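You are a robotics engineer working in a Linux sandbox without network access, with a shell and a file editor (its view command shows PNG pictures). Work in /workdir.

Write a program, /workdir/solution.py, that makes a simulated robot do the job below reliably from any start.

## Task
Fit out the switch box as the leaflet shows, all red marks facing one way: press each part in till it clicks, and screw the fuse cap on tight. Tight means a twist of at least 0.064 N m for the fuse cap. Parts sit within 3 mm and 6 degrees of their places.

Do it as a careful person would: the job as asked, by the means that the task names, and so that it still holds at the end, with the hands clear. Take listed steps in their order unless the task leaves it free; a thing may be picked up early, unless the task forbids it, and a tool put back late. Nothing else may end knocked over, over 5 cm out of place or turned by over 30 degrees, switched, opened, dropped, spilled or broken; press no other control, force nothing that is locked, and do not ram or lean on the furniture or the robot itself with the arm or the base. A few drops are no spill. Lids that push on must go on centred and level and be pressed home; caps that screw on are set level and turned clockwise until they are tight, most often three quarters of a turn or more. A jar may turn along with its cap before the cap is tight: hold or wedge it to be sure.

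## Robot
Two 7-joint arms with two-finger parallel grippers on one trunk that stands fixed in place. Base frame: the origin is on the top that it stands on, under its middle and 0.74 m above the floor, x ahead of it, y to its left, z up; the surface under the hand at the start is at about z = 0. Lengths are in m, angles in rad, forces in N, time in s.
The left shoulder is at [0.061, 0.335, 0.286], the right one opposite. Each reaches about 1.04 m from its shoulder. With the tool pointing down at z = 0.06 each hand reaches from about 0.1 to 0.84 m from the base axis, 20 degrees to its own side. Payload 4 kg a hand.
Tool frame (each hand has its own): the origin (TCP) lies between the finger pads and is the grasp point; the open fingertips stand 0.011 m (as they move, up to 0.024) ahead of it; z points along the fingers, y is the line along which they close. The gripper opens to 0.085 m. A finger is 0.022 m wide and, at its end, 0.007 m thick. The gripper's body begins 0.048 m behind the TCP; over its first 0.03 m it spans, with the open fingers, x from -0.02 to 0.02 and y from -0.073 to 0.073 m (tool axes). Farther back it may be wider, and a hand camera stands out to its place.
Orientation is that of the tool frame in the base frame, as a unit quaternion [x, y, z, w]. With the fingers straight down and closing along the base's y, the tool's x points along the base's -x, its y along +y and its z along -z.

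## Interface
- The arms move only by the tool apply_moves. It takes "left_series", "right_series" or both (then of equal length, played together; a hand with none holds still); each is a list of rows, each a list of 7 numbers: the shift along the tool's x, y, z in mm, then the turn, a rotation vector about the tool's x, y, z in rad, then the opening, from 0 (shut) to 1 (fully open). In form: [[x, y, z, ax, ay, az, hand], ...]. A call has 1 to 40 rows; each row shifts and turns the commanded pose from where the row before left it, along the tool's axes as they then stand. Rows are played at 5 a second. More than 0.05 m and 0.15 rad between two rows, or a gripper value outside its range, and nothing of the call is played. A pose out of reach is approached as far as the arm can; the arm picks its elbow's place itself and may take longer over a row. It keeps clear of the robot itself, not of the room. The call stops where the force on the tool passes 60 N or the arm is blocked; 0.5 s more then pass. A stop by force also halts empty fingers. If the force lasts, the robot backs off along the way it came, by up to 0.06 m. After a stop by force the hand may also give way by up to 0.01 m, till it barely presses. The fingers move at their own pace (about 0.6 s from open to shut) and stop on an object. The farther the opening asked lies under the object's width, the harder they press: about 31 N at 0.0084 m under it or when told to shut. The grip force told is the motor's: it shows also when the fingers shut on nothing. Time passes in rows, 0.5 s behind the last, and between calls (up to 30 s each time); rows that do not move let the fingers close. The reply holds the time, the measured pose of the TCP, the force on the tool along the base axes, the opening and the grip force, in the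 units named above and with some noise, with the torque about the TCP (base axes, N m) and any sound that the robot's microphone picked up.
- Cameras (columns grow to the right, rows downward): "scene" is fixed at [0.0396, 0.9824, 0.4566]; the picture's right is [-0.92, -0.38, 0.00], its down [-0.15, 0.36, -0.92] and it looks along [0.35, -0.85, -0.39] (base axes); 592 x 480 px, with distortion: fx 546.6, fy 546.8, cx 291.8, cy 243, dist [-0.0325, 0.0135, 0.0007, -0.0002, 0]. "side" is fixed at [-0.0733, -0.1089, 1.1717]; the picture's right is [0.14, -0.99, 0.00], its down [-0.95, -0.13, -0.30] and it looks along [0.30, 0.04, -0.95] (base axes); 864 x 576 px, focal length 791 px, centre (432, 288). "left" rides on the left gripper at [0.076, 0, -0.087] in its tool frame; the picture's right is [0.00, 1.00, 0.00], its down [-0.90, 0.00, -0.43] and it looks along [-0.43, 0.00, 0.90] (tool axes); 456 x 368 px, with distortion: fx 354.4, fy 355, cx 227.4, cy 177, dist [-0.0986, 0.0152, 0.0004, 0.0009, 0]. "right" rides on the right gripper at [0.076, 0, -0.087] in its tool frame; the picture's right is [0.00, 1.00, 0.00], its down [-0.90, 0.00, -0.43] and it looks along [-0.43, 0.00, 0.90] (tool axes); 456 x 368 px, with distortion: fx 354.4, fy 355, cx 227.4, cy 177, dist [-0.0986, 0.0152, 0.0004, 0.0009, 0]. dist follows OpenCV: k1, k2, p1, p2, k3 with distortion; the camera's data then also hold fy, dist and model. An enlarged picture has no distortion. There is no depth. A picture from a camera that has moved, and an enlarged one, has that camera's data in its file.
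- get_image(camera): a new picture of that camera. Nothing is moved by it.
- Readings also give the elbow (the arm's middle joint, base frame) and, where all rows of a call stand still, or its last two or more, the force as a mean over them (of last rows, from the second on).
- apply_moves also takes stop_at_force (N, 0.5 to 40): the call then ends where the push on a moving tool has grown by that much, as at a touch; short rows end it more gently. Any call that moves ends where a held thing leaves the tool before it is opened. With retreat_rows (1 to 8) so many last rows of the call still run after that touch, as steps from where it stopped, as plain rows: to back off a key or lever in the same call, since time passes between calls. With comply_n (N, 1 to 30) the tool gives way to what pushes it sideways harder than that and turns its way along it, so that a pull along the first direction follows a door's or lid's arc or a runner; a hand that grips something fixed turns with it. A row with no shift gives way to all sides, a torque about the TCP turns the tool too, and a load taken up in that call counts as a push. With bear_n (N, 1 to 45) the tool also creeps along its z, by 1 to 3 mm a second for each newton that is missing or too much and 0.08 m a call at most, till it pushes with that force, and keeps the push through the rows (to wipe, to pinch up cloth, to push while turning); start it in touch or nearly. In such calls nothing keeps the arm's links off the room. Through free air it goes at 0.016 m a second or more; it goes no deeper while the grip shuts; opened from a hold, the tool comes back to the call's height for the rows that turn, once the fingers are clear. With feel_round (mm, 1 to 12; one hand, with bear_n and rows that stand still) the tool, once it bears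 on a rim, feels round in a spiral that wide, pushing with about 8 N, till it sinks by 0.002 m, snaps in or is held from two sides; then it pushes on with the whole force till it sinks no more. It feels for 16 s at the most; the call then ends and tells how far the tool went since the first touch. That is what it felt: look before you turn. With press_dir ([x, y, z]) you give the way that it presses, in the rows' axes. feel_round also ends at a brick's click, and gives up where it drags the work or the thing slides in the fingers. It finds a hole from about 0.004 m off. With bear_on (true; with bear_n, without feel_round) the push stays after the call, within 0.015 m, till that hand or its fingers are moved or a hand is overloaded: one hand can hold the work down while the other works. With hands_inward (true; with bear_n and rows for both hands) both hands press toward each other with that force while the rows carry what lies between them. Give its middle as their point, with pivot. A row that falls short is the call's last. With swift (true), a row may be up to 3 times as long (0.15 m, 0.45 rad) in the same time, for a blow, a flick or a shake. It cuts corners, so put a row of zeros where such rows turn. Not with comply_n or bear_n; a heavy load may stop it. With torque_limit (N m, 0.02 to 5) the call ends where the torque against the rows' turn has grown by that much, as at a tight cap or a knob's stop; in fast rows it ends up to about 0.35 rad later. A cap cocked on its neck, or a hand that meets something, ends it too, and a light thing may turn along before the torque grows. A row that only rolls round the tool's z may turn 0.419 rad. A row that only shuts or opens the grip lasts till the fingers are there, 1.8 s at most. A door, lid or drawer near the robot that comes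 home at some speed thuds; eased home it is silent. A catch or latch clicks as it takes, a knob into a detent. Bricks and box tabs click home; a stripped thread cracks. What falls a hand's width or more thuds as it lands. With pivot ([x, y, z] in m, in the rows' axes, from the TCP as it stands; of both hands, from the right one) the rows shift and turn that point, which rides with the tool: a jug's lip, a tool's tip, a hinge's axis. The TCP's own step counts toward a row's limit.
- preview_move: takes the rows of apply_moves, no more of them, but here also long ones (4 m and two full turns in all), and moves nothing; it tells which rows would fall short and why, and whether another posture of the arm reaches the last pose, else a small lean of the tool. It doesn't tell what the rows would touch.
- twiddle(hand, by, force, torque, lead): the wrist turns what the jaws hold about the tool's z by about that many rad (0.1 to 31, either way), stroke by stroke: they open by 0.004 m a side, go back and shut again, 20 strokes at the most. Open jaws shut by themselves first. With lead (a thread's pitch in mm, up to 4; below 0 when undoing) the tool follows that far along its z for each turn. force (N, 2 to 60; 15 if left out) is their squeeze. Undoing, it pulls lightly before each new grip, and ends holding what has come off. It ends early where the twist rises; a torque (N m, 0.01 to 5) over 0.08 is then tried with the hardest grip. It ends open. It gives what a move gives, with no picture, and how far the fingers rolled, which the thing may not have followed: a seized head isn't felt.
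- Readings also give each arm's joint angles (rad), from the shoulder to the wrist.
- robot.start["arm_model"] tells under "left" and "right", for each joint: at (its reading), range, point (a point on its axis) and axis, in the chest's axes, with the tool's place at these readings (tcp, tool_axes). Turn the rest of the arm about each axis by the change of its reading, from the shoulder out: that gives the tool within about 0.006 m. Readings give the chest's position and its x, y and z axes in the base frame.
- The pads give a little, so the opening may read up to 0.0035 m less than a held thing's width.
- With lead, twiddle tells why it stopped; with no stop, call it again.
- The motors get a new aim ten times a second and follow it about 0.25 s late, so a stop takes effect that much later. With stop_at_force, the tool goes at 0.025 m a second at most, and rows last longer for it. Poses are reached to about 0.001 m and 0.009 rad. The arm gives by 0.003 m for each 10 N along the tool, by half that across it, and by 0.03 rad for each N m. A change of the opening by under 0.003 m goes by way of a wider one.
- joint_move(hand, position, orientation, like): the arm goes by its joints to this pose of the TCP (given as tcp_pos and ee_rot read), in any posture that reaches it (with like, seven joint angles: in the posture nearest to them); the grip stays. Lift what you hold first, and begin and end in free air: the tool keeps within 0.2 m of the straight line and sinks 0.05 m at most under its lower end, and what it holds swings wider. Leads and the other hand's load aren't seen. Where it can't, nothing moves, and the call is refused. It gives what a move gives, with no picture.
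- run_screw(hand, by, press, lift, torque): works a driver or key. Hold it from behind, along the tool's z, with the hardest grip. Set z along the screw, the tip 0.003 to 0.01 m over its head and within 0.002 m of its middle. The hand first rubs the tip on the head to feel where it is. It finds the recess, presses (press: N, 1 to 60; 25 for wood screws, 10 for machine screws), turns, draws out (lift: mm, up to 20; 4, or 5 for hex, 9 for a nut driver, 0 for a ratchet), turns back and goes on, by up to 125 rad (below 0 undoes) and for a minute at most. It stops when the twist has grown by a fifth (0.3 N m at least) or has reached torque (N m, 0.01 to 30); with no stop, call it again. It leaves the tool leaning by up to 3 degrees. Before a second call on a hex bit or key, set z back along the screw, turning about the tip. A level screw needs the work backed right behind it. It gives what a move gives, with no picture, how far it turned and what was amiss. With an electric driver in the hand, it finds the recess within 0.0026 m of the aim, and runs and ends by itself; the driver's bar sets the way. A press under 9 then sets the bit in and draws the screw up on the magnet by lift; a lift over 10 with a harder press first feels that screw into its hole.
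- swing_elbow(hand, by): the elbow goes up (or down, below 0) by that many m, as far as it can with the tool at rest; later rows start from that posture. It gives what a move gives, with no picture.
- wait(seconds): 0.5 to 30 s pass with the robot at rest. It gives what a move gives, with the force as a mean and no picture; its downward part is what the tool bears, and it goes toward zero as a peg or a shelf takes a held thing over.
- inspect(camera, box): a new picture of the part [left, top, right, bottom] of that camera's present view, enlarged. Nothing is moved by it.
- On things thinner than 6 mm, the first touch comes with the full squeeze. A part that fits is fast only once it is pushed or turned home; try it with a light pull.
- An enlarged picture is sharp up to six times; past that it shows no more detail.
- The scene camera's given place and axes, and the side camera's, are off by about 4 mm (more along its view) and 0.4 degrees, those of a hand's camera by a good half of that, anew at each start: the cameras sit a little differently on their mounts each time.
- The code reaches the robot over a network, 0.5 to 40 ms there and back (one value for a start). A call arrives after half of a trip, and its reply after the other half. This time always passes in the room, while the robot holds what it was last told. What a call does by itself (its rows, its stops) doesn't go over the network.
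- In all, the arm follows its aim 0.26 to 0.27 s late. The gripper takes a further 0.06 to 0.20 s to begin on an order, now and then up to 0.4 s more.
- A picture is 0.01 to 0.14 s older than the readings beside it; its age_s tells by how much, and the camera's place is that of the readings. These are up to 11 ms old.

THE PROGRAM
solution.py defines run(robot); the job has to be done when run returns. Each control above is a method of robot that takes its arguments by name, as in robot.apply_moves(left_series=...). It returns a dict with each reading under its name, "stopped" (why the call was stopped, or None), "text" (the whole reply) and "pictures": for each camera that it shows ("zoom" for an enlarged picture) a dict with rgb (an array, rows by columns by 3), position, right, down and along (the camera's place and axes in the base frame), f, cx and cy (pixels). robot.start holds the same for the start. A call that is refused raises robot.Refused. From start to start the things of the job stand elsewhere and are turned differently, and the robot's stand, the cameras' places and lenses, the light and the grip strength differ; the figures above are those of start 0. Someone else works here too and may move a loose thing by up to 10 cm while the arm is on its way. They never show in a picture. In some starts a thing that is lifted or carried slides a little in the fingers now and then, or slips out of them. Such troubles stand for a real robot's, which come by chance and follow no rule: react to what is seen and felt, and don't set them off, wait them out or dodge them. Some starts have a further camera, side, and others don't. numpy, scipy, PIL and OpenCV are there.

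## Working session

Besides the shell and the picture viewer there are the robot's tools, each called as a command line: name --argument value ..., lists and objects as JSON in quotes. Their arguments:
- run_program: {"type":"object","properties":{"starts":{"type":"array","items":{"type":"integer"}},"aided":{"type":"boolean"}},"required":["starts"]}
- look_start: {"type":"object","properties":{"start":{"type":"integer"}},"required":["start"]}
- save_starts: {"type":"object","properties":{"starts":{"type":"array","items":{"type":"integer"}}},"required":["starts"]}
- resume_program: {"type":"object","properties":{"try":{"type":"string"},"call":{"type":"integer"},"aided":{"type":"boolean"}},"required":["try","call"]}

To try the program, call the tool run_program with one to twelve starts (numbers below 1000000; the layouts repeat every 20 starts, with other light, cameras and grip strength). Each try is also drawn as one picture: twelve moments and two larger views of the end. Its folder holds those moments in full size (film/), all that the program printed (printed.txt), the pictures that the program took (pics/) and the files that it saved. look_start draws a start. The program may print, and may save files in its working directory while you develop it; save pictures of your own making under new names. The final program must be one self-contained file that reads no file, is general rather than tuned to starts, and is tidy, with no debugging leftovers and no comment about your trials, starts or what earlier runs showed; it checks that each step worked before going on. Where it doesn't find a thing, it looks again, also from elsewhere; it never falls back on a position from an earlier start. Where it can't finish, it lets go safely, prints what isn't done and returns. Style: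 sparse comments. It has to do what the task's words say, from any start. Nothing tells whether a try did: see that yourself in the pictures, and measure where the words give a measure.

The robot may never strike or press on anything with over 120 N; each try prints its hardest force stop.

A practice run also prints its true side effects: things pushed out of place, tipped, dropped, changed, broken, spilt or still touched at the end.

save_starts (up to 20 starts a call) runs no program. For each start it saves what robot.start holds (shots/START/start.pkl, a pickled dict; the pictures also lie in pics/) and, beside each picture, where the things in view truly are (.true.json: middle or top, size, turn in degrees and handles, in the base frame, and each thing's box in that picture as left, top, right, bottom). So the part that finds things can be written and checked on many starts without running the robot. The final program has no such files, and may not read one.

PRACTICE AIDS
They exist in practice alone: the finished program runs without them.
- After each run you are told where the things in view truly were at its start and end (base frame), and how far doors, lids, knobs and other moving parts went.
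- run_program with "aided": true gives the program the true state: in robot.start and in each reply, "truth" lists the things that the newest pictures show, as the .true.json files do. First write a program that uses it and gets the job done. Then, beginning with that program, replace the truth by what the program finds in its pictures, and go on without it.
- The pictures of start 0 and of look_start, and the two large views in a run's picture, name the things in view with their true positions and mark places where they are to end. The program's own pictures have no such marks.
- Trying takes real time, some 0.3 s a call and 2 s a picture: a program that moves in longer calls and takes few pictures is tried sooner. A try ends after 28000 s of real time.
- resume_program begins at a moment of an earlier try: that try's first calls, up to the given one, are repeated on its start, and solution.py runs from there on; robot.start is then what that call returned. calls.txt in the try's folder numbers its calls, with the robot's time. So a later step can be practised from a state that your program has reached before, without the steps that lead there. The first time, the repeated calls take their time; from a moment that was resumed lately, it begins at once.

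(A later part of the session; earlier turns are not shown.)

run_program --starts '[70,71,72,73,74,75,76,77,78,79,65,61]' --aided true

```text
start 70: the program ran to its end; ended at 988 s after 533 calls; force stops 0; side effects: none; picture: runs/028_start70/film.png
truly, at the start (base frame, m): cartridge fuse middle [0.276, -0.335, 0.02], turned -90.0 degrees; switch box middle [0.246, 0.001, 0.021], turned -178.0 degrees; pilot lamp module middle [0.346, 0.23, 0.021], turned 177.0 degrees; narrow switch module middle [0.202, 0.134, 0.017], turned 72.0 degrees; three-pin socket module middle [0.151, 0.203, 0.015], turned 66.0 degrees; fan regulator module middle [0.438, 0.455, 0.025], turned 141.0 degrees; fuse holder module middle [0.359, 0.413, 0.022], turned 16.0 degrees; narrow switch module middle [0.262, 0.241, 0.021], turned -39.0 degrees; two-pin socket module middle [0.461, 0.126, 0.015], turned -32.0 degrees; wide switch module middle [0.402, 0.222, 0.021], turned 112.0 degrees; trim frame middle [0.386, -0.23, 0.016], turned -90.0 degrees; trim frame middle [0.471, -0.23, 0.016], turned -90.0 degrees; regulator knob middle [0.48, -0.092, 0.009], turned 28.0 degrees; fuse cap middle [0.535, -0.472, 0.01], turned -127.0 degrees; three-pin adaptor middle [0.318, -0.328, 0.028], turned -168.0 degrees; plug-in night lamp middle [0.451, -0.027, 0.031], turned 60.0 degrees
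truly, at the end (base frame, m): cartridge fuse middle [0.307, 0.052, 0.052], turned -39.0 degrees; switch box middle [0.246, 0.001, 0.021], turned -178.0 degrees; pilot lamp module middle [0.31, -0.031, 0.041], turned -179.0 degrees; narrow switch module middle [0.283, 0.052, 0.041], turned -178.0 degrees; three-pin socket module middle [0.247, -0.033, 0.039], turned -179.0 degrees; fan regulator module middle [0.197, -0.034, 0.045], turned -179.0 degrees; fuse holder module middle [0.308, 0.052, 0.042], turned 2.0 degrees; narrow switch module middle [0.285, -0.032, 0.041], turned -179.0 degrees; two-pin socket module middle [0.245, 0.051, 0.039], turned 1.0 degrees; wide switch module middle [0.195, 0.05, 0.041], turned -179.0 degrees; trim frame middle [0.247, -0.033, 0.047], turned -178.0 degrees; trim frame middle [0.245, 0.051, 0.047], turned -179.0 degrees; regulator knob middle [0.197, -0.034, 0.063], turned -178.0 degrees; fuse cap middle [0.308, 0.052, 0.064], turned -53.0 degrees; three-pin adaptor middle [0.247, -0.033, 0.063], turned -179.0 degrees; plug-in night lamp middle [0.245, 0.051, 0.069], turned 1.0 degrees
The switch box is fitted out.
 533  988.0 end cpu 86 rss 401 /workdir/runs/028_start70

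start 71: the program ran to its end; ended at 917 s after 508 calls; force stops 0; side effects: none; picture: runs/028_start71/film.png
truly, at the start (base frame, m): cartridge fuse middle [0.261, -0.47, 0.02], turned -87.0 degrees; switch box middle [0.403, -0.078, 0.021], turned -92.0 degrees; pilot lamp module middle [0.114, 0.194, 0.017], turned 84.0 degrees; narrow switch module middle [0.13, 0.261, 0.017], turned 106.0 degrees; three-pin socket module middle [0.45, 0.216, 0.019], turned 66.0 degrees; fan regulator module middle [0.247, 0.327, 0.025], turned 23.0 degrees; fuse holder module middle [0.422, 0.142, 0.022], turned 0.0 degrees; narrow switch module middle [0.13, 0.422, 0.017], turned 69.0 degrees; two-pin socket module middle [0.231, 0.026, 0.015], turned 140.0 degrees; wide switch module middle [0.275, 0.227, 0.021], turned 71.0 degrees; trim frame middle [0.365, -0.359, 0.016], turned -87.0 degrees; trim frame middle [0.45, -0.354, 0.016], turned -87.0 degrees; regulator knob middle [0.57, -0.552, 0.009], turned 49.0 degrees; fuse cap middle [0.289, -0.51, 0.014], turned -59.0 degrees; three-pin adaptor middle [0.47, -0.499, 0.028], turned -89.0 degrees; plug-in night lamp middle [0.235, -0.09, 0.031], turned 115.0 degrees
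truly, at the end (base frame, m): switch box middle [0.403, -0.078, 0.021], turned -92.0 degrees; pilot lamp module middle [0.439, -0.016, 0.041], turned -92.0 degrees; narrow switch module middle [0.439, -0.041, 0.042], turned -91.0 degrees; three-pin socket module middle [0.437, -0.079, 0.039], turned -92.0 degrees; fan regulator module middle [0.435, -0.129, 0.045], turned -92.0 degrees; fuse holder module middle [0.356, -0.013, 0.042], turned -92.0 degrees; narrow switch module middle [0.355, -0.038, 0.041], turned -93.0 degrees; two-pin socket module middle [0.353, -0.076, 0.039], turned 88.0 degrees; wide switch module middle [0.351, -0.126, 0.041], turned -92.0 degrees; trim frame middle [0.437, -0.079, 0.047], turned 88.0 degrees; trim frame middle [0.353, -0.076, 0.047], turned 88.0 degrees; regulator knob middle [0.435, -0.129, 0.063], turned -91.0 degrees; fuse cap middle [0.356, -0.013, 0.064], turned 24.0 degrees; three-pin adaptor middle [0.437, -0.079, 0.063], turned -92.0 degrees; plug-in night lamp middle [0.354, -0.075, 0.07], turned 88.0 degrees; blue parts tray middle [0.371, 0.24, 0.008], turned -90.0 degrees
Trying again: the narrow switch was not in the grip.
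The switch box is fitted out.
 508  917.4 end cpu 128 rss 510 /workdir/runs/028_start71

start 72: the program ran to its end; ended at 778 s after 426 calls; force stops 0; side effects: none; picture: runs/028_start72/film.png
truly, at the start (base frame, m): cartridge fuse middle [0.276, -0.335, 0.02], turned -90.0 degrees; switch box middle [0.411, 0.059, 0.021], turned -95.0 degrees; pilot lamp module middle [0.501, 0.415, 0.021], turned 127.0 degrees; narrow switch module middle [0.377, 0.573, 0.017], turned 73.0 degrees; three-pin socket module middle [0.569, 0.328, 0.015], turned 90.0 degrees; fan regulator module middle [0.416, 0.399, 0.025], turned -149.0 degrees; fuse holder module middle [0.392, 0.219, 0.022], turned -164.0 degrees; narrow switch module middle [0.309, 0.319, 0.021], turned -53.0 degrees; two-pin socket module middle [0.252, 0.118, 0.015], turned 80.0 degrees; wide switch module middle [0.282, 0.385, 0.021], turned 19.0 degrees; trim frame middle [0.386, -0.23, 0.016], turned -90.0 degrees; trim frame middle [0.471, -0.23, 0.016], turned -90.0 degrees; regulator knob middle [0.278, -0.457, 0.009], turned -34.0 degrees; fuse cap middle [0.319, -0.23, 0.014], turned 170.0 degrees; three-pin adaptor middle [0.089, -0.227, 0.024], turned -94.0 degrees; plug-in night lamp middle [0.23, 0.047, 0.031], turned -92.0 degrees
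truly, at the end (base frame, m): switch box middle [0.41, 0.059, 0.021], turned -95.0 degrees; pilot lamp module middle [0.45, 0.118, 0.041], turned 85.0 degrees; narrow switch module middle [0.365, 0.101, 0.041], turned -96.0 degrees; three-pin socket module middle [0.444, 0.056, 0.039], turned -95.0 degrees; fan regulator module middle [0.44, 0.006, 0.045], turned -96.0 degrees; fuse holder module middle [0.367, 0.126, 0.042], turned -95.0 degrees; narrow switch module middle [0.448, 0.093, 0.042], turned -96.0 degrees; two-pin socket module middle [0.361, 0.064, 0.039], turned 85.0 degrees; wide switch module middle [0.356, 0.014, 0.041], turned -95.0 degrees; trim frame middle [0.444, 0.056, 0.047], turned -95.0 degrees; trim frame middle [0.361, 0.064, 0.047], turned -96.0 degrees; regulator knob middle [0.44, 0.006, 0.063], turned -95.0 degrees; fuse cap middle [0.366, 0.126, 0.065], turned -151.0 degrees; three-pin adaptor middle [0.444, 0.056, 0.062], turned -95.0 degrees; plug-in night lamp middle [0.361, 0.063, 0.069], turned -95.0 degrees; blue parts tray middle [0.371, -0.27, 0.012], turned -90.0 degrees
The switch box is fitted out.
 426  777.8 end cpu 56 rss 394 /workdir/runs/028_start72

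start 73: the program ran to its end; ended at 986 s after 517 calls; force stops 0; side effects: none; picture: runs/028_start73/film.png
truly, at the start (base frame, m): cartridge fuse middle [0.276, -0.335, 0.02], turned -90.0 degrees; switch box middle [0.326, 0.037, 0.021], turned 25.0 degrees; pilot lamp module middle [0.378, 0.342, 0.021], turned 10.0 degrees; narrow switch module middle [0.27, 0.271, 0.021], turned -81.0 degrees; three-pin socket module middle [0.502, 0.351, 0.019], turned -92.0 degrees; fan regulator module middle [0.463, 0.445, 0.025], turned -65.0 degrees; fuse holder module middle [0.398, 0.278, 0.022], turned 19.0 degrees; narrow switch module middle [0.143, 0.43, 0.017], turned -39.0 degrees; two-pin socket module middle [0.277, 0.364, 0.019], turned -156.0 degrees; wide switch module middle [0.384, 0.214, 0.021], turned -88.0 degrees; trim frame middle [0.386, -0.23, 0.016], turned -90.0 degrees; trim frame middle [0.471, -0.23, 0.016], turned -90.0 degrees; regulator knob middle [0.585, -0.238, 0.009], turned -115.0 degrees; fuse cap middle [0.281, -0.468, 0.01], turned 33.0 degrees; three-pin adaptor middle [0.213, -0.394, 0.026], turned 98.0 degrees; plug-in night lamp middle [0.49, -0.103, 0.031], turned 175.0 degrees
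truly, at the end (base frame, m): cartridge fuse middle [0.289, -0.035, 0.052], turned -35.0 degrees; switch box middle [0.326, 0.037, 0.021], turned 25.0 degrees; pilot lamp module middle [0.255, 0.041, 0.042], turned 25.0 degrees; narrow switch module middle [0.277, 0.052, 0.042], turned 26.0 degrees; three-pin socket module middle [0.311, 0.067, 0.039], turned 25.0 degrees; fan regulator module middle [0.357, 0.088, 0.045], turned 25.0 degrees; fuse holder module middle [0.29, -0.035, 0.042], turned -155.0 degrees; narrow switch module middle [0.312, -0.024, 0.041], turned 25.0 degrees; two-pin socket module middle [0.347, -0.009, 0.039], turned -155.0 degrees; wide switch module middle [0.392, 0.012, 0.041], turned 25.0 degrees; trim frame middle [0.311, 0.067, 0.047], turned -155.0 degrees; trim frame middle [0.347, -0.009, 0.047], turned -155.0 degrees; regulator knob middle [0.357, 0.088, 0.063], turned 25.0 degrees; fuse cap middle [0.29, -0.035, 0.064], turned 132.0 degrees; three-pin adaptor middle [0.311, 0.067, 0.062], turned 25.0 degrees; plug-in night lamp middle [0.347, -0.009, 0.069], turned -155.0 degrees
Trying again: the fuse holder slipped out of the fingers.
Trying again: joint_move refused: it found no way there; nothing moved.
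The switch box is fitted out.
 517  985.8 end cpu 95 rss 503 /workdir/runs/028_start73

start 74: the program ran to its end; ended at 1603 s after 755 calls; force stops 0; side effects: none; picture: runs/028_start74/film.png
truly, at the start (base frame, m): cartridge fuse middle [0.255, -0.32, 0.02], turned -88.0 degrees; switch box middle [0.399, 0.047, 0.021], turned -91.0 degrees; pilot lamp module middle [0.179, 0.079, 0.017], turned -169.0 degrees; narrow switch module middle [0.487, 0.459, 0.021], turned 162.0 degrees; three-pin socket module middle [0.472, 0.373, 0.019], turned -48.0 degrees; fan regulator module middle [0.373, 0.264, 0.025], turned -10.0 degrees; fuse holder module middle [0.278, 0.132, 0.018], turned 165.0 degrees; narrow switch module middle [0.116, 0.118, 0.017], turned -114.0 degrees; two-pin socket module middle [0.451, 0.267, 0.019], turned 108.0 degrees; wide switch module middle [0.265, 0.329, 0.021], turned 159.0 degrees; trim frame middle [0.361, -0.211, 0.016], turned -88.0 degrees; trim frame middle [0.446, -0.208, 0.016], turned -88.0 degrees; regulator knob middle [0.53, -0.472, 0.009], turned -154.0 degrees; fuse cap middle [0.21, -0.349, 0.014], turned -94.0 degrees; three-pin adaptor middle [0.17, -0.193, 0.024], turned 14.0 degrees; plug-in night lamp middle [0.234, -0.086, 0.031], turned 155.0 degrees
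truly, at the end (base frame, m): cartridge fuse middle [0.255, -0.32, 0.02], turned -88.0 degrees; switch box middle [0.4, 0.047, 0.021], turned -91.0 degrees; pilot lamp module middle [0.435, 0.108, 0.041], turned 88.0 degrees; narrow switch module middle [0.435, 0.083, 0.041], turned -92.0 degrees; three-pin socket module middle [0.434, 0.046, 0.039], turned -92.0 degrees; fan regulator module middle [0.432, -0.004, 0.045], turned -91.0 degrees; fuse holder module middle [0.337, 0.162, 0.019], turned 91.0 degrees; narrow switch module middle [0.116, 0.118, 0.017], turned -114.0 degrees; two-pin socket module middle [0.451, 0.267, 0.019], turned 108.0 degrees; wide switch module middle [0.265, 0.329, 0.021], turned 159.0 degrees; trim frame middle [0.361, -0.211, 0.016], turned -88.0 degrees; trim frame middle [0.446, -0.208, 0.016], turned -88.0 degrees; regulator knob middle [0.53, -0.472, 0.009], turned -154.0 degrees; fuse cap middle [0.21, -0.349, 0.014], turned -94.0 degrees; three-pin adaptor middle [0.17, -0.193, 0.024], turned 14.0 degrees; plug-in night lamp middle [0.234, -0.086, 0.031], turned 155.0 degrees
Trying again: the fan regulator slipped out of the fingers.
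Trying again: the fuse holder slipped out of the fingers.
Trying again: no way to grip the fuse holder.
Trying again: no way to grip the fuse holder.
Trying again: no way to grip the fuse holder.
Trying again: no way to grip the fuse holder.
Trying again: no fuse holder was found.
Trying again: no fuse holder was found.
Trying again: no fuse holder was found.
 756 1603.2 CRASH Traceback (most recent call last):
  File "solution.py", line 1931, in run
    try: _run(REC)
         ~~~~^^^^^
  File "solution.py", line 1847, in run
    stage()
    ~~~~~^^
  File "solution.py", line 1826, in work
    self.persist(self.fit)
    ~~~~~~~~~~~~^^^^^^^^^^
  File "solution.py", line 1815, in persist
    if action(*arguments) is not False:
       ~~~~~~^^^^^^^^^^^^
  File "solution.py", line 1886, in g
    r = f(*a, **k)
  File "solution.py", line 1784, in fit
    arm = self.fetch(self.todo[0])
  File "solution.py", line 1663, in fetch
    part = self.choose(step.kind)
  File "solution.py", line 1655, in choose
    self.scout.seek(kind)
    ~~~~~~~~~~~~~~~^^^^^^
  File "solution.py", line 1886, in g
    r = f(*a, **k)
  File "solution.py", line 1547, in seek
    self.look_on()
    ~~~~~~~~~~~~^^
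  File "solution.py", line 1531, in look_on
    self.scan(self.visit(np.r_[spot[:2].clip(*room.table + [[0.12], [-0.12]]), 0], 0.34))
    ~~~~~~~~~^^^^^^^^^^^^^^^^^^^^^^^^^^^^^^^^^^^^^^^^^^^^^^^^^^^^^^^^^^^^^^^^^^^^^^^^^^^^
  File "solution.py", line 1463, in scan
    room, view = self.room, self.look(arm)
                            ~~~~~~~~~^^^^^
  File "solution.py", line 1255, in look
    view = arm.picture(P, pad)
  File "solution.py", line 934, in picture
    return View(self.robot.inspect(camera=self.hand, box=[int(v) for v in (*low, *high)])['pictures']['zoom'], self.mount)
                ~~~~~~~~~~~~~~~~~~^^^^^^^^^^^^^^^^^^^^^^^^^^^^^^^^^^^^^^^^^^^^^^^^^^^^^^^
  File "solution.py", line 1862, in call
    if s.t > LIMIT: raise TimeUp
                    ^^^^^^^^^^^^
<run_path>.TimeUp

 756 1603.2 end cpu 359 rss 530 /workdir/runs/028_start74

start 75: the program ran to its end; ended at 1609 s after 810 calls; force stops 0; side effects: none; picture: runs/028_start75/film.png
truly, at the start (base frame, m): cartridge fuse middle [0.256, -0.397, 0.02], turned -90.0 degrees; switch box middle [0.348, -0.056, 0.021], turned 3.0 degrees; pilot lamp module middle [0.438, 0.199, 0.021], turned -174.0 degrees; narrow switch module middle [0.563, 0.237, 0.012], turned -2.0 degrees; three-pin socket module middle [0.459, 0.339, 0.019], turned -56.0 degrees; fan regulator module middle [0.363, 0.412, 0.025], turned -21.0 degrees; fuse holder module middle [0.326, 0.274, 0.022], turned 89.0 degrees; narrow switch module middle [0.371, 0.079, 0.017], turned 65.0 degrees; two-pin socket module middle [0.18, 0.407, 0.015], turned -162.0 degrees; wide switch module middle [0.247, 0.27, 0.021], turned -78.0 degrees; trim frame middle [0.366, -0.292, 0.016], turned -90.0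 degrees; trim frame middle [0.451, -0.292, 0.016], turned -90.0 degrees; regulator knob middle [0.305, -0.439, 0.013], turned -65.0 degrees; fuse cap middle [0.551, -0.295, 0.01], turned -92.0 degrees; three-pin adaptor middle [0.174, -0.229, 0.024], turned -57.0 degrees; plug-in night lamp middle [0.176, 0.018, 0.031], turned -68.0 degrees
truly, at the end (base frame, m): cartridge fuse middle [0.256, -0.397, 0.02], turned -90.0 degrees; switch box middle [0.347, -0.055, 0.021], turned 3.0 degrees; pilot lamp module middle [0.283, -0.025, 0.041], turned -177.0 degrees; narrow switch module middle [0.313, -0.107, 0.042], turned 3.0 degrees; three-pin socket module middle [0.345, -0.021, 0.039], turned 3.0 degrees; fan regulator module middle [0.395, -0.018, 0.045], turned 3.0 degrees; fuse holder module middle [0.288, -0.109, 0.042], turned 3.0 degrees; narrow switch module middle [0.308, -0.023, 0.041], turned 3.0 degrees; two-pin socket module middle [0.35, -0.105, 0.039], turned 3.0 degrees; wide switch module middle [0.4, -0.102, 0.041], turned 3.0 degrees; trim frame middle [0.362, -0.078, 0.057], turned -177.0 degrees; trim frame middle [0.345, -0.021, 0.047], turned 3.0 degrees; regulator knob middle [0.305, -0.439, 0.013], turned -65.0 degrees; fuse cap middle [0.551, -0.295, 0.01], turned -92.0 degrees; three-pin adaptor middle [0.174, -0.229, 0.024], turned -57.0 degrees; plug-in night lamp middle [0.176, 0.018, 0.031], turned -68.0 degrees
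ain: the fingers did not get round the narrow switch.
Trying again: the frame slipped out of the fingers.
Trying again: the frame was not in the grip.
Trying again: no way to grip the frame.
Trying again: the frame was not in the grip.
Trying again: no way to grip the frame.
Trying again: the frame was not in the grip.
Trying again: the frame slipped out of the fingers.
Trying again: no way to grip the frame.
Trying again: no way to grip the frame.
Trying again: the frame was not in the grip.
Trying again: the frame was not in the grip.
Trying again: no way to grip the frame.
Trying again: the frame was not in the grip.
Trying again: no way to grip the frame.
Trying again: no way to grip the frame.
Trying again: no way to grip the frame.
Trying again: no way to grip the frame.
Trying again: no way to grip the frame.
 811 1608.6 CRASH Traceback (most recent call last):
  File "solution.py", line 1931, in run
    try: _run(REC)
         ~~~~^^^^^
  File "solution.py", line 1847, in run
    stage()
    ~~~~~^^
  File "solution.py", line 1826, in work
    self.persist(self.fit)
    ~~~~~~~~~~~~^^^^^^^^^^
  File "solution.py", line 1815, in persist
    if action(*arguments) is not False:
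       ~~~~~~^^^^^^^^^^^^
  File "solution.py", line 1886, in g
    r = f(*a, **k)
  File "solution.py", line 1784, in fit
    arm = self.fetch(self.todo[0])
  File "solution.py", line 1663, in fetch
    part = self.choose(step.kind)
  File "solution.py", line 1655, in choose
    self.scout.seek(kind)
    ~~~~~~~~~~~~~~~^^^^^^
  File "solution.py", line 1886, in g
    r = f(*a, **k)
  File "solution.py", line 1547, in seek
    self.look_on()
    ~~~~~~~~~~~~^^
  File "solution.py", line 1527, in look_on
    self.scan_box()
    ~~~~~~~~~~~~~^^
  File "solution.py", line 1453, in scan_box
    if self.track_box(arm):
       ~~~~~~~~~~~~~~^^^^^
  File "solution.py", line 1886, in g
    r = f(*a, **k)
  File "solution.py", line 1365, in track_box
    view = self.look(arm, at=box)
  File "solution.py", line 1255, in look
    view = arm.picture(P, pad)
  File "solution.py", line 934, in picture
    return View(self.robot.inspect(camera=self.hand, box=[int(v) for v in (*low, *high)])['pictures']['zoom'], self.mount)
                ~~~~~~~~~~~~~~~~~~^^^^^^^^^^^^^^^^^^^^^^^^^^^^^^^^^^^^^^^^^^^^^^^^^^^^^^^
  File "solution.py", line 1862, in call
    if s.t > LIMIT: raise TimeUp
                    ^^^^^^^^^^^^
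<run_path>.TimeUp

 811 1608.6 end cpu 362 rss 368 /workdir/runs/028_start75

start 76: the program ran to its end; ended at 963 s after 533 calls; force stops 0; side effects: none; picture: runs/028_start76/film.png
truly, at the start (base frame, m): cartridge fuse middle [0.276, -0.335, 0.02], turned -90.0 degrees; switch box middle [0.366, 0.037, 0.021], turned 150.0 degrees; pilot lamp module middle [0.441, 0.247, 0.021], turned 51.0 degrees; narrow switch module middle [0.141, 0.302, 0.017], turned -98.0 degrees; three-pin socket module middle [0.493, 0.336, 0.019], turned -65.0 degrees; fan regulator module middle [0.358, 0.463, 0.025], turned 178.0 degrees; fuse holder module middle [0.499, 0.433, 0.022], turned 75.0 degrees; narrow switch module middle [0.345, 0.399, 0.021], turned 175.0 degrees; two-pin socket module middle [0.335, 0.56, 0.015], turned 37.0 degrees; wide switch module middle [0.318, 0.309, 0.021], turned 89.0 degrees; trim frame middle [0.386, -0.23, 0.016], turned -90.0 degrees; trim frame middle [0.471, -0.23, 0.016], turned -90.0 degrees; regulator knob middle [0.594, -0.47, 0.009], turned 117.0 degrees; fuse cap middle [0.314, -0.258, 0.014], turned 1.0 degrees; three-pin adaptor middle [0.476, -0.371, 0.028], turned -131.0 degrees; plug-in night lamp middle [0.476, -0.505, 0.031], turned -155.0 degrees
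truly, at the end (base frame, m): cartridge fuse middle [0.445, 0.049, 0.052], turned -26.0 degrees; switch box middle [0.366, 0.037, 0.021], turned 150.0 degrees; pilot lamp module middle [0.403, -0.024, 0.041], turned -30.0 degrees; narrow switch module middle [0.424, 0.062, 0.041], turned 150.0 degrees; three-pin socket module middle [0.349, 0.008, 0.039], turned 150.0 degrees; fan regulator module middle [0.306, 0.033, 0.045], turned 150.0 degrees; fuse holder module middle [0.445, 0.049, 0.042], turned -30.0 degrees; narrow switch module middle [0.382, -0.011, 0.041], turned 150.0 degrees; two-pin socket module middle [0.391, 0.08, 0.039], turned -30.0 degrees; wide switch module middle [0.348, 0.105, 0.041], turned 151.0 degrees; trim frame middle [0.349, 0.008, 0.047], turned -30.0 degrees; trim frame middle [0.391, 0.08, 0.047], turned -30.0 degrees; regulator knob middle [0.306, 0.033, 0.063], turned 150.0 degrees; fuse cap middle [0.445, 0.049, 0.064], turned 31.0 degrees; three-pin adaptor middle [0.349, 0.008, 0.063], turned 150.0 degrees; plug-in night lamp middle [0.392, 0.08, 0.069], turned 150.0 degrees
Trying again: the fuse holder was not in the grip.
The switch box is fitted out.
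 533  962.8 end cpu 139 rss 509 /workdir/runs/028_start76

start 77: the program ran to its end; ended at 809 s after 438 calls; force stops 0; side effects: none; picture: runs/028_start77/film.png
truly, at the start (base frame, m): cartridge fuse middle [0.258, -0.386, 0.02], turned -88.0 degrees; switch box middle [0.41, 0.023, 0.021], turned -86.0 degrees; pilot lamp module middle [0.395, 0.336, 0.021], turned -93.0 degrees; narrow switch module middle [0.336, 0.367, 0.021], turned -176.0 degrees; three-pin socket module middle [0.181, 0.149, 0.015], turned -5.0 degrees; fan regulator module middle [0.581, 0.346, 0.021], turned -21.0 degrees; fuse holder module middle [0.386, 0.269, 0.022], turned 21.0 degrees; narrow switch module middle [0.257, 0.256, 0.021], turned 146.0 degrees; two-pin socket module middle [0.451, 0.432, 0.019], turned 76.0 degrees; wide switch module middle [0.204, 0.052, 0.017], turned -166.0 degrees; trim frame middle [0.363, -0.277, 0.016], turned -88.0 degrees; trim frame middle [0.448, -0.273, 0.016], turned -88.0 degrees; regulator knob middle [0.253, -0.429, 0.013], turned -93.0 degrees; fuse cap middle [0.406, -0.444, 0.014], turned -70.0 degrees; three-pin adaptor middle [0.254, -0.08, 0.024], turned -23.0 degrees; plug-in night lamp middle [0.352, -0.437, 0.021], turned -56.0 degrees
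truly, at the end (base frame, m): cartridge fuse middle [0.355, 0.081, 0.052], turned 19.0 degrees; switch box middle [0.41, 0.023, 0.021], turned -86.0 degrees; pilot lamp module middle [0.44, 0.088, 0.041], turned -86.0 degrees; narrow switch module middle [0.442, 0.063, 0.041], turned -86.0 degrees; three-pin socket module middle [0.444, 0.026, 0.039], turned -86.0 degrees; fan regulator module middle [0.448, -0.024, 0.045], turned -87.0 degrees; fuse holder module middle [0.356, 0.082, 0.042], turned -86.0 degrees; narrow switch module middle [0.358, 0.057, 0.041], turned -86.0 degrees; two-pin socket module middle [0.36, 0.019, 0.039], turned -86.0 degrees; wide switch module middle [0.364, -0.03, 0.041], turned -86.0 degrees; trim frame middle [0.444, 0.026, 0.047], turned -86.0 degrees; trim frame middle [0.36, 0.019, 0.047], turned -86.0 degrees; regulator knob middle [0.448, -0.024, 0.063], turned -86.0 degrees; fuse cap middle [0.356, 0.082, 0.064], turned 67.0 degrees; three-pin adaptor middle [0.444, 0.026, 0.063], turned -86.0 degrees; plug-in night lamp middle [0.36, 0.02, 0.07], turned 94.0 degrees
The switch box is fitted out.
 438  808.6 end cpu 76 rss 403 /workdir/runs/028_start77

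start 78: the program ran to its end; ended at 1600 s after 869 calls; force stops 0; side effects: none; picture: runs/028_start78/film.png
truly, at the start (base frame, m): switch box middle [0.237, -0.251, 0.021], turned 5.0 degrees; pilot lamp module middle [0.217, -0.119, 0.017], turned -75.0 degrees; narrow switch module middle [0.209, 0.28, 0.012], turned -104.0 degrees; three-pin socket module middle [0.378, 0.083, 0.019], turned -51.0 degrees; fan regulator module middle [0.36, 0.185, 0.025], turned 99.0 degrees; fuse holder module middle [0.11, -0.096, 0.018], turned -15.0 degrees; narrow switch module middle [0.312, 0.275, 0.017], turned 25.0 degrees; two-pin socket module middle [0.134, 0.006, 0.015], turned 85.0 degrees; wide switch module middle [0.086, 0.166, 0.017], turned 87.0 degrees; trim frame middle [0.336, -0.48, 0.016], turned -90.0 degrees; trim frame middle [0.421, -0.48, 0.016], turned -90.0 degrees; regulator knob middle [0.276, -0.571, 0.013], turned 167.0 degrees; fuse cap middle [0.199, -0.629, 0.014], turned -34.0 degrees; three-pin adaptor middle [0.262, -0.504, 0.03], turned 157.0 degrees; plug-in night lamp middle [0.333, -0.751, 0.031], turned -172.0 degrees; switch box leaflet middle [0.576, -0.215, 0.133], turned -90.0 degrees
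truly, at the end (base frame, m): switch box middle [0.407, -0.153, 0.021], turned 0.0 degrees; pilot lamp module middle [0.345, -0.12, 0.041], turned 0.0 degrees; narrow switch module middle [0.37, -0.203, 0.041], turned -1.0 degrees; three-pin socket module middle [0.407, -0.119, 0.039], turned 0.0 degrees; fan regulator module middle [0.457, -0.119, 0.045], turned 0.0 degrees; fuse holder module middle [0.344, -0.204, 0.055], turned 0.0 degrees; narrow switch module middle [0.37, -0.119, 0.041], turned 0.0 degrees; two-pin socket module middle [0.407, -0.203, 0.039], turned 180.0 degrees; wide switch module middle [0.457, -0.203, 0.041], turned 0.0 degrees; trim frame middle [0.407, -0.119, 0.047], turned -180.0 degrees; trim frame middle [0.407, -0.203, 0.049], turned 0.0 degrees; regulator knob middle [0.457, -0.119, 0.063], turned 0.0 degrees; fuse cap middle [0.343, -0.21, 0.08], turned 38.0 degrees; three-pin adaptor middle [0.261, -0.503, 0.03], turned 158.0 degrees; plug-in night lamp middle [0.333, -0.751, 0.031], turned -172.0 degrees; switch box leaflet middle [0.604, -0.218, 0.133], turned -90.0 degrees
Trying again: the fuse holder was not in the grip.
Trying again: joint_move refused: it found no way there; nothing moved.
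Trying again: the frame slipped out of the fingers.
Trying again: joint_move refused: it found no way there; nothing moved.
Trying again: the fuse cap slipped out of the fingers.
Trying again: no way to grip the fuse cap.
Trying again: the fuse cap did not go in.
Trying again: the fuse cap did not go in.
 870 1600.1 CRASH Traceback (most recent call last):
  File "solution.py", line 1931, in run
    try: _run(REC)
         ~~~~^^^^^
  File "solution.py", line 1847, in run
    stage()
    ~~~~~^^
  File "solution.py", line 1826, in work
    self.persist(self.fit)
    ~~~~~~~~~~~~^^^^^^^^^^
  File "solution.py", line 1815, in persist
    if action(*arguments) is not False:
       ~~~~~~^^^^^^^^^^^^
  File "solution.py", line 1886, in g
    r = f(*a, **k)
  File "solution.py", line 1784, in fit
    arm = self.fetch(self.todo[0])
  File "solution.py", line 1667, in fetch
    return plan[0] if self.pick(plan[0], part, plan[1]) else None
                      ~~~~~~~~~^^^^^^^^^^^^^^^^^^^^^^^^
  File "solution.py", line 1886, in g
    r = f(*a, **k)
  File "solution.py", line 1591, in pick
    seen = self.scout.examine(arm, part)
  File "solution.py", line 1886, in g
    r = f(*a, **k)
  File "solution.py", line 1483, in examine
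    view, framing = self.look(arm, part.corners, 0.02, part), part.kind == 'frame'
                    ~~~~~~~~~^^^^^^^^^^^^^^^^^^^^^^^^^^^^^^^
  File "solution.py", line 1255, in look
    view = arm.picture(P, pad)
  File "solution.py", line 934, in picture
    return View(self.robot.inspect(camera=self.hand, box=[int(v) for v in (*low, *high)])['pictures']['zoom'], self.mount)
                ~~~~~~~~~~~~~~~~~~^^^^^^^^^^^^^^^^^^^^^^^^^^^^^^^^^^^^^^^^^^^^^^^^^^^^^^^
  File "solution.py", line 1862, in call
    if s.t > LIMIT: raise TimeUp
                    ^^^^^^^^^^^^
<run_path>.TimeUp

 870 1600.1 end cpu 218 rss 487 /workdir/runs/028_start78

start 79: the program ran to its end; ended at 807 s after 464 calls; force stops 0; side effects: none; picture: runs/028_start79/film.png
truly, at the start (base frame, m): cartridge fuse middle [0.276, -0.335, 0.02], turned -90.0 degrees; switch box middle [0.407, 0.025, 0.021], turned -95.0 degrees; pilot lamp module middle [0.335, 0.361, 0.021], turned -26.0 degrees; narrow switch module middle [0.318, 0.435, 0.021], turned -54.0 degrees; three-pin socket module middle [0.236, 0.1, 0.015], turned -77.0 degrees; fan regulator module middle [0.423, 0.421, 0.025], turned 112.0 degrees; fuse holder module middle [0.556, 0.345, 0.018], turned -123.0 degrees; narrow switch module middle [0.225, 0.358, 0.021], turned -177.0 degrees; two-pin socket module middle [0.452, 0.254, 0.019], turned -179.0 degrees; wide switch module middle [0.295, 0.23, 0.021], turned -28.0 degrees; trim frame middle [0.386, -0.23, 0.016], turned -90.0 degrees; trim frame middle [0.471, -0.23, 0.016], turned -90.0 degrees; regulator knob middle [0.137, -0.242, 0.009], turned 36.0 degrees; fuse cap middle [0.258, -0.408, 0.014], turned 124.0 degrees; three-pin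 adaptor middle [0.257, 0.011, 0.024], turned -41.0 degrees; plug-in night lamp middle [0.176, -0.072, 0.031], turned 135.0 degrees
truly, at the end (base frame, m): switch box middle [0.407, 0.025, 0.021], turned -95.0 degrees; pilot lamp module middle [0.447, 0.084, 0.041], turned -95.0 degrees; narrow switch module middle [0.361, 0.067, 0.041], turned -96.0 degrees; three-pin socket module middle [0.441, 0.022, 0.039], turned -96.0 degrees; fan regulator module middle [0.436, -0.028, 0.045], turned -95.0 degrees; fuse holder module middle [0.363, 0.092, 0.042], turned -95.0 degrees; narrow switch module middle [0.445, 0.059, 0.041], turned -96.0 degrees; two-pin socket module middle [0.357, 0.03, 0.039], turned 84.0 degrees; wide switch module middle [0.353, -0.02, 0.041], turned -95.0 degrees; trim frame middle [0.441, 0.022, 0.047], turned -95.0 degrees; trim frame middle [0.357, 0.03, 0.047], turned -96.0 degrees; regulator knob middle [0.436, -0.028, 0.063], turned -84.0 degrees; fuse cap middle [0.363, 0.092, 0.064], turned 168.0 degrees; three-pin adaptor middle [0.441, 0.021, 0.063], turned -96.0 degrees; plug-in night lamp middle [0.357, 0.03, 0.069], turned 84.0 degrees; blue parts tray middle [0.371, -0.27, 0.012], turned -90.0 degrees
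The switch box is fitted out.
 464  807.0 end cpu 66 rss 395 /workdir/runs/028_start79

start 65: the program ran to its end; ended at 1116 s after 567 calls; force stops 0; side effects: none; picture: runs/028_start65/film.png
truly, at the start (base frame, m): cartridge fuse middle [0.265, -0.334, 0.02], turned -86.0 degrees; switch box middle [0.416, 0.058, 0.021], turned -87.0 degrees; pilot lamp module middle [0.31, 0.32, 0.021], turned 159.0 degrees; narrow switch module middle [0.363, 0.386, 0.021], turned -178.0 degrees; three-pin socket module middle [0.24, 0.309, 0.019], turned 173.0 degrees; fan regulator module middle [0.42, 0.474, 0.025], turned 82.0 degrees; fuse holder module middle [0.239, 0.368, 0.022], turned 75.0 degrees; narrow switch module middle [0.367, 0.267, 0.021], turned 68.0 degrees; two-pin socket module middle [0.256, -0.019, 0.015], turned -62.0 degrees; wide switch module middle [0.448, 0.295, 0.021], turned 11.0 degrees; trim frame middle [0.368, -0.223, 0.016], turned -86.0 degrees; trim frame middle [0.452, -0.217, 0.016], turned -86.0 degrees; regulator knob middle [0.358, -0.506, 0.009], turned -1.0 degrees; fuse cap middle [0.314, -0.335, 0.014], turned 55.0 degrees; three-pin adaptor middle [0.173, -0.382, 0.021], turned -70.0 degrees; plug-in night lamp middle [0.259, -0.083, 0.02], turned -112.0 degrees
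truly, at the end (base frame, m): cartridge fuse middle [0.363, 0.118, 0.052], turned -87.0 degrees; switch box middle [0.416, 0.058, 0.021], turned -86.0 degrees; pilot lamp module middle [0.446, 0.123, 0.041], turned 94.0 degrees; narrow switch module middle [0.364, 0.093, 0.041], turned -87.0 degrees; three-pin socket module middle [0.45, 0.061, 0.039], turned -87.0 degrees; fan regulator module middle [0.453, 0.011, 0.045], turned -87.0 degrees; fuse holder module middle [0.362, 0.118, 0.042], turned 94.0 degrees; narrow switch module middle [0.448, 0.098, 0.041], turned -86.0 degrees; two-pin socket module middle [0.366, 0.055, 0.039], turned -87.0 degrees; wide switch module middle [0.369, 0.005, 0.041], turned -87.0 degrees; trim frame middle [0.45, 0.061, 0.047], turned -87.0 degrees; trim frame middle [0.366, 0.055, 0.047], turned -86.0 degrees; regulator knob middle [0.453, 0.011, 0.063], turned -86.0 degrees; fuse cap middle [0.363, 0.118, 0.064], turned 109.0 degrees; three-pin adaptor middle [0.45, 0.061, 0.063], turned -87.0 degrees; plug-in night lamp middle [0.366, 0.056, 0.069], turned 93.0 degrees
Trying again: the three-pin socket was not in the grip.
Trying again: joint_move refused: it found no way there; nothing moved.
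Trying again: joint_move refused: it found no way there; nothing moved.
Trying again: joint_move refused: it found no way there; nothing moved.
Trying again: the night lamp cannot be fitted as it is held.
The switch box is fitted out.
 567 1116.4 end cpu 153 rss 489 /workdir/runs/028_start65

start 61: the program ran to its end; ended at 1624 s after 800 calls; force stops 0; side effects: none; picture: runs/028_start61/film.png
truly, at the start (base frame, m): cartridge fuse middle [0.276, -0.285, 0.02], turned -90.0 degrees; switch box middle [0.41, 0.077, 0.021], turned -88.0 degrees; pilot lamp module middle [0.159, 0.128, 0.017], turned 142.0 degrees; narrow switch module middle [0.362, 0.309, 0.021], turned -44.0 degrees; three-pin socket module middle [0.492, 0.41, 0.019], turned 94.0 degrees; fan regulator module middle [0.387, 0.463, 0.025], turned -136.0 degrees; fuse holder module middle [0.453, 0.486, 0.022], turned -151.0 degrees; narrow switch module middle [0.226, 0.398, 0.021], turned -173.0 degrees; two-pin socket module middle [0.251, 0.286, 0.019], turned -1.0 degrees; wide switch module middle [0.268, 0.108, 0.017], turned -138.0 degrees; trim frame middle [0.386, -0.18, 0.016], turned -90.0 degrees; trim frame middle [0.471, -0.18, 0.016], turned -90.0 degrees; regulator knob middle [0.374, -0.424, 0.009], turned -173.0 degrees; fuse cap middle [0.624, -0.372, 0.01], turned 44.0 degrees; three-pin adaptor middle [0.146, -0.009, 0.024], turned 14.0 degrees; plug-in night lamp middle [0.266, -0.171, 0.029], turned -180.0 degrees
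truly, at the end (base frame, m): cartridge fuse middle [0.276, -0.285, 0.02], turned -90.0 degrees; switch box middle [0.41, 0.077, 0.021], turned -88.0 degrees; pilot lamp module middle [0.442, 0.141, 0.041], turned 93.0 degrees; narrow switch module middle [0.362, 0.309, 0.021], turned -44.0 degrees; three-pin socket module middle [0.492, 0.41, 0.019], turned 94.0 degrees; fan regulator module middle [0.387, 0.463, 0.025], turned -136.0 degrees; fuse holder module middle [0.453, 0.486, 0.022], turned -151.0 degrees; narrow switch module middle [0.443, 0.116, 0.041], turned -89.0 degrees; two-pin socket module middle [0.251, 0.286, 0.019], turned -1.0 degrees; wide switch module middle [0.268, 0.108, 0.017], turned -138.0 degrees; trim frame middle [0.386, -0.18, 0.016], turned -90.0 degrees; trim frame middle [0.471, -0.18, 0.016], turned -90.0 degrees; regulator knob middle [0.374, -0.424, 0.009], turned -173.0 degrees; fuse cap middle [0.624, -0.372, 0.01], turned 44.0 degrees; three-pin adaptor middle [0.146, -0.009, 0.024], turned 14.0 degrees; plug-in night lamp middle [0.266, -0.171, 0.029], turned -180.0 degrees
Trying again: no three-pin socket was found.
 801 1624.2 CRASH Traceback (most recent call last):
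  File "solution.py", line 1931, in run
    try: _run(REC)
         ~~~~^^^^^
  File "solution.py", line 1847, in run
    stage()
    ~~~~~^^
  File "solution.py", line 1826, in work
    self.persist(self.fit)
    ~~~~~~~~~~~~^^^^^^^^^^
  File "solution.py", line 1815, in persist
    if action(*arguments) is not False:
       ~~~~~~^^^^^^^^^^^^
  File "solution.py", line 1886, in g
    r = f(*a, **k)
  File "solution.py", line 1784, in fit
    arm = self.fetch(self.todo[0])
  File "solution.py", line 1663, in fetch
    part = self.choose(step.kind)
  File "solution.py", line 1655, in choose
    self.scout.seek(kind)
    ~~~~~~~~~~~~~~~^^^^^^
  File "solution.py", line 1886, in g
    r = f(*a, **k)
  File "solution.py", line 1547, in seek
    self.look_on()
    ~~~~~~~~~~~~^^
  File "solution.py", line 1531, in look_on
    self.scan(self.visit(np.r_[spot[:2].clip(*room.table + [[0.12], [-0.12]]), 0], 0.34))
    ~~~~~~~~~^^^^^^^^^^^^^^^^^^^^^^^^^^^^^^^^^^^^^^^^^^^^^^^^^^^^^^^^^^^^^^^^^^^^^^^^^^^^
  File "solution.py", line 1463, in scan
    room, view = self.room, self.look(arm)
                            ~~~~~~~~~^^^^^
  File "solution.py", line 1255, in look
    view = arm.picture(P, pad)
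  File "solution.py", line 934, in picture
    return View(self.robot.inspect(camera=self.hand, box=[int(v) for v in (*low, *high)])['pictures']['zoom'], self.mount)
                ~~~~~~~~~~~~~~~~~~^^^^^^^^^^^^^^^^^^^^^^^^^^^^^^^^^^^^^^^^^^^^^^^^^^^^^^^
  File "solution.py", line 1862, in call
    if s.t > LIMIT: raise TimeUp
                    ^^^^^^^^^^^^
<run_path>.TimeUp

 801 1624.2 end cpu 749 rss 574 /workdir/runs/028_start61
```

```bash
cd /workdir
grep -E "TROUBLE|done|DOUBT|STAGE|PUT|PRESS|CRASH|FOUND" runs/028_start78/log.txt | cut -c1-200; echo;  grep -E "TROUBLE|done|DOUBT|STAGE|PUT|PRESS|CRASH|FOUND" runs/028_start74/log.txt | cut -c1-200
```

```text
 133  273.1 done pilot lamp (-62.5, 42, 24) clicks 1
 157  305.4 done narrow switch (-37.5, 42, 24) clicks 2
 180  339.7 done three-pin socket (0, 42, 24) clicks 3
 203  373.9 done fan regulator (50, 42, 24) clicks 4
 215  395.6 DOUBT [109.8 -95.9  18. ]
 215  395.6 TROUBLE the fuse holder was not in the grip
 254  454.8 done fuse holder (-62.5, -42, 24) clicks 5
 254  454.8 plan STAGE None
 254  454.8 plan STAGE right cost 3.1 lean 105 goal [ 383.  -140.    12.1]
 265  488.5 PUT narrow switch [ 383.  -140.    12.1] yaw 180.0 tilt 90.0
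 272  505.3 plan STAGE None
 272  505.3 plan STAGE right cost 1.8 lean 90 goal [ 388.  -152.    12.1]
 278  524.0 plan STAGE right cost 3.9 lean 60 goal [360.  40.   4.]
 283  533.1 plan STAGE None
 283  533.1 plan STAGE right cost 1.9 lean 90 goal [ 388.  -152.    12.1]
 292  558.8 PUT narrow switch [ 388.  -152.    12.1] yaw -135.0 tilt 90.0
 298  573.2 plan STAGE right cost 3.4 lean 60 goal [360.  40.   4.]
 308  589.9 PUT narrow switch [360.  40.   4.] yaw -90.0 tilt 0.0
 309  589.9 TROUBLE joint_move refused: it found no way there; nothing moved
 309  589.9 PUT narrow switch [ 388.3 -151.    10.3] yaw -137.4 tilt 84.1
 315  600.7 plan STAGE left cost 2.9 lean 45 goal [ 400. -140.    0.]
 326  627.4 PUT narrow switch [ 400. -140.    0.] yaw 180.0 tilt 0.0
 357  687.3 done narrow switch (-37.5, -42, 24) clicks 6
 357  687.3 plan STAGE left cost 0.4 lean 0 goal [260.  40.   4.]
 366  706.8 PUT two-pin socket [260.  40.   4.] yaw 45.0 tilt 0.0
 393  756.4 done two-pin socket (0, -42, 24) clicks 7
 416  790.6 done wide switch (50, -42, 24) clicks 8
 428  812.7 TROUBLE the frame slipped out of the fingers
 428  812.7 DOUBT [ 335.1 -479.4  129.8]
 457  852.8 done frame (0, 42, 42) clicks 9
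 479  881.6 done frame (0, -42, 42) clicks 10
 500  916.9 done fuse (-62.5, -42, 36) clicks 10
 500  916.9 PRESS fuse
 531  973.6 done knob (50, 42, 54) clicks 11
 531  973.6 plan STAGE right cost 0.2 lean 0 goal [ 400. -200.    0.]
 540  991.2 PUT fuse cap [ 400. -200.    0.] yaw 45.0 tilt 0.0
 567 1039.3 TROUBLE joint_move refused: it found no way there; nothing moved
 599 1096.4 plan STAGE left cost 0.7 lean 8 goal [ 400. -200.    0.]
 609 1117.9 PUT fuse cap [ 400. -200.    0.] yaw -90.0 tilt 0.0
 612 1125.8 TROUBLE the fuse cap slipped out of the fingers
 612 1125.8 DOUBT [ 404.  -203.    60.9]
 619 1136.4 FOUND BOX [ 408.3 -161.2   -0. ] yaw -0.4 tilt 0.0 sup 0.94
 758 1395.2 plan STAGE None
 758 1395.2 plan STAGE None
 758 1395.2 DOUBT [ 696.9 -745.7   14.4]
 758 1395.2 TROUBLE no way to grip the fuse cap
 795 1448.2 TROUBLE the fuse cap did not go in
 795 1448.2 PUT fuse cap [ 341.6 -206.7   54. ] yaw -1.9 tilt 0.0
 837 1548.7 TROUBLE the fuse cap did not go in
 837 1548.7 PUT fuse cap [ 342.5 -205.9   54. ] yaw -1.8 tilt 0.0
 870 1600.1 CRASH Traceback (most recent call last):

 113  218.8 done pilot lamp (-62.5, 42, 24) clicks 1
 136  257.7 done narrow switch (-37.5, 42, 24) clicks 2
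 157  290.5 done three-pin socket (0, 42, 24) clicks 3
 166  303.6 TROUBLE the fan regulator slipped out of the fingers
 166  303.6 DOUBT [370.4 264.6 145.9]
 175  314.3 plan STAGE left cost 2.9 lean 45 goal [200.  40.   0.]
 185  342.7 PUT fan regulator [200.  40.   0.] yaw -90.0 tilt 0.0
 213  389.3 done fan regulator (50, 42, 24) clicks 4
 222  403.4 TROUBLE the fuse holder slipped out of the fingers
 222  403.4 DOUBT [278.  131.8 141.7]
 233  427.4 plan STAGE None
 233  427.4 plan STAGE None
 233  427.4 DOUBT [336.4 161.3  17.8]
 233  427.4 TROUBLE no way to grip the fuse holder
 243  466.3 plan STAGE None
 243  466.3 plan STAGE None
 243  466.3 DOUBT [336.8 161.8  19.7]
 243  466.3 TROUBLE no way to grip the fuse holder
 273  536.9 plan STAGE None
 273  536.9 plan STAGE None
 273  536.9 DOUBT [336.9 161.5  18.5]
 273  536.9 TROUBLE no way to grip the fuse holder
 305  612.8 plan STAGE None
 305  612.8 plan STAGE None
 305  612.8 plan STAGE None
 305  612.8 plan STAGE None
 305  612.8 DOUBT [336.3 161.1  18.6]
 305  612.8 TROUBLE no way to grip the fuse holder
 418  903.1 TROUBLE no fuse holder was found
 543 1149.2 TROUBLE no fuse holder was found
 675 1411.7 TROUBLE no fuse holder was found
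 756 1603.2 CRASH Traceback (most recent call last):
```

```bash
cd /workdir; grep -E "three-pin socket|seek|calib|table" runs/028_start61/log.txt | cut -c1-200 | head -70
```

```text
  31   72.0 calib right [ 1.6  0.  -3.4] [ 0.3 -0.  -0.5] box [401.8  75.9   0.3] yaw -87.4 tilt 0.0 sup 0.82
  40  105.8 calib left [ 1.1 -0.2 -2.8] [ 0.  -0.1  0.3] box [401.4  77.2   0.3] yaw -88.1 tilt 0.0 sup 0.87
  40  105.8 table [ -56. -548.  744.  716.] | leaflet [538.5  84.3   0. ] yaw -90.6 tilt 0.0 | box [401.4  77.2   0.3] yaw -88.1 tilt 0.0 | tray [359.6 374.8  -0.1] yaw 93.7 tilt 0.0 | tray [ 370.3 -2
 103  274.9 see three-pin socket mid [247.9 287.1  35.9] yaw 179.4 tilt 170.8 fit 0.72 v1 
 106  286.0 examined three-pin socket -> [ 0.2  3.7 46.8] [   0.  -175.7   12.8]
 124  307.4 see three-pin socket mid [198.8 312.9  33.8] yaw 58.6 tilt 136.5 fit 0.36 v1 
 152  395.5 see three-pin socket mid [ 196.8 -144.2   36.1] yaw 55.8 tilt 115.5 fit 0.47 v1 
 155  408.6 examined three-pin socket -> GONE
 157  408.6 see three-pin socket mid [114.  -13.7  32.5] yaw -70.8 tilt 60.4 fit 0.39 v1 
 161  419.0 see three-pin socket mid [490.3 411.5  19. ] yaw 93.3 tilt 0.0 fit 0.57 v1 
 162  419.0 see three-pin socket mid [672.  523.8  45.9] yaw 85.2 tilt 60.7 fit 0.33 v1 
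 169  430.5 see three-pin socket mid [491.4 411.1  19. ] yaw 93.3 tilt 0.0 fit 0.63 v1 
 169  430.5 see three-pin socket mid [491.  410.6  20.7] yaw 93.3 tilt 0.4 fit 0.57 v2 
 169  430.5 examined three-pin socket -> [-0.9 -0.5  1.7] [ 0.4 -0.   0.1]
 174  447.4 see three-pin socket mid [491.7 410.9  19. ] yaw 93.3 tilt 0.0 fit 0.63 v1 
 174  447.4 see three-pin socket mid [491.5 411.   19.1] yaw 93.3 tilt 0.0 fit 0.53 v3 
 174  447.4 examined three-pin socket -> [ 0.3 -0.8 -1.7] [-0.4  0.  -0. ]
 177  447.4 see three-pin socket mid [505.5 234.2  37.6] yaw 44.3 tilt 137.3 fit 0.36 v1 
 178  447.4 see three-pin socket mid [531.2 364.   32.3] yaw -84.9 tilt 65.4 fit 0.29 v1 
 180  460.1 see three-pin socket mid [491.7 410.8  19. ] yaw 93.2 tilt 0.0 fit 0.63 v1 
 180  460.1 see three-pin socket mid [491.7 410.8  19. ] yaw 93.3 tilt 0.0 fit 0.63 v2 
 180  460.1 examined three-pin socket -> [-0.  0. -0.] [ 0. -0. -0.]
 184  470.1 see three-pin socket mid [491.6 411.   19. ] yaw 93.3 tilt 0.0 fit 0.62 v1 
 184  470.1 see three-pin socket mid [491.6 410.9  19. ] yaw 93.3 tilt 0.0 fit 0.63 v3 
 184  470.1 examined three-pin socket -> [0.1 0.  0.1] [ 0. -0.  0.]
 187  470.1 see three-pin socket mid [588.7 512.9  29.1] yaw -100.5 tilt 63.6 fit 0.28 v1 
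 194  491.9 see three-pin socket mid [692.4 703.1  19.3] yaw 148.3 tilt 73.8 fit 0.40 v1 
 206  524.6 see three-pin socket mid [526.4 365.2  25.4] yaw -55.9 tilt 113.9 fit 0.47 v1 
 208  544.1 examined three-pin socket -> [ 1.9  3.  31.2] [-17.8 -99.7 -20.6]
 217  553.1 see three-pin socket mid [ -9.  433.3  37.2] yaw -124.3 tilt 61.8 fit 0.26 v1 
 223  561.9 see three-pin socket mid [205.7 291.5  32. ] yaw 79.6 tilt 95.1 fit 0.38 v1 
 229  570.4 seek ['three-pin socket', 'fan regulator', 'two-pin socket', 'wide switch'] 17 parts
 252  611.7 see three-pin socket mid [  -6.1 -467.4   41.8] yaw -101.8 tilt 111.6 fit 0.33 v1 
 264  631.5 see three-pin socket mid [393.5 -49.2  33.8] yaw -30.8 tilt 136.7 fit 0.41 v1 
 268  644.6 seek ['three-pin socket', 'fan regulator', 'two-pin socket'] 15 parts
 292  709.4 see three-pin socket mid [ 712.3 -447.    34.8] yaw 48.4 tilt 107.1 fit 0.32 v1 
 305  727.1 seek ['three-pin socket', 'fan regulator', 'two-pin socket'] 17 parts
 356  813.6 seek ['three-pin socket', 'fan regulator', 'two-pin socket'] 17 parts
 411  925.2 see three-pin socket mid [  30.8 -387.1   32.6] yaw 7.5 tilt 61.5 fit 0.23 v1 
 412  925.2 seek ['narrow switch', 'three-pin socket', 'fan regulator', 'two-pin socket'] 17 parts
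 437  968.8 == three-pin socket
 453 1005.0 see three-pin socket mid [ 592.7 -388.1   30.3] yaw 92.5 tilt 61.4 fit 0.23 v1 
 467 1023.1 see three-pin socket mid [576.3 480.2  31.3] yaw 81.0 tilt 69.8 fit 0.22 v1 
 553 1196.7 see three-pin socket mid [480.9 556.2  33.4] yaw -27.9 tilt 61.2 fit 0.32 v1 
 613 1293.0 see three-pin socket mid [ 10.1 573.2  28.4] yaw 149.2 tilt 63.2 fit 0.25 v1 
 646 1339.7 see three-pin socket mid [665.8 402.5  30.1] yaw 87.9 tilt 62.6 fit 0.33 v1 
 649 1339.7 seek ['three-pin socket', 'fan regulator', 'two-pin socket'] 13 parts
 649 1339.7 TROUBLE no three-pin socket was found
 649 1339.7 == three-pin socket
 653 1346.9 see three-pin socket mid [686.2 459.6  27. ] yaw -118.2 tilt 70.0 fit 0.25 v1 
 688 1401.5 see three-pin socket mid [321.6  13.3  69.4] yaw -73.0 tilt 69.9 fit 0.29 v1 
 702 1424.6 see three-pin socket mid [281.2  78.7  31.3] yaw 52.6 tilt 60.5 fit 0.41 v1 
 743 1487.4 see three-pin socket mid [  30.5 -474.6   50.1] yaw -146.2 tilt 92.0 fit 0.17 v1 
 791 1571.4 see three-pin socket mid [  37.2 -441.1   32.3] yaw 103.4 tilt 75.4 fit 0.22 v1 
    self.scout.seek(kind)
  File "solution.py", line 1547, in seek
    self.scan(self.visit(np.r_[spot[:2].clip(*room.table + [[0.12], [-0.12]]), 0], 0.34))
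```

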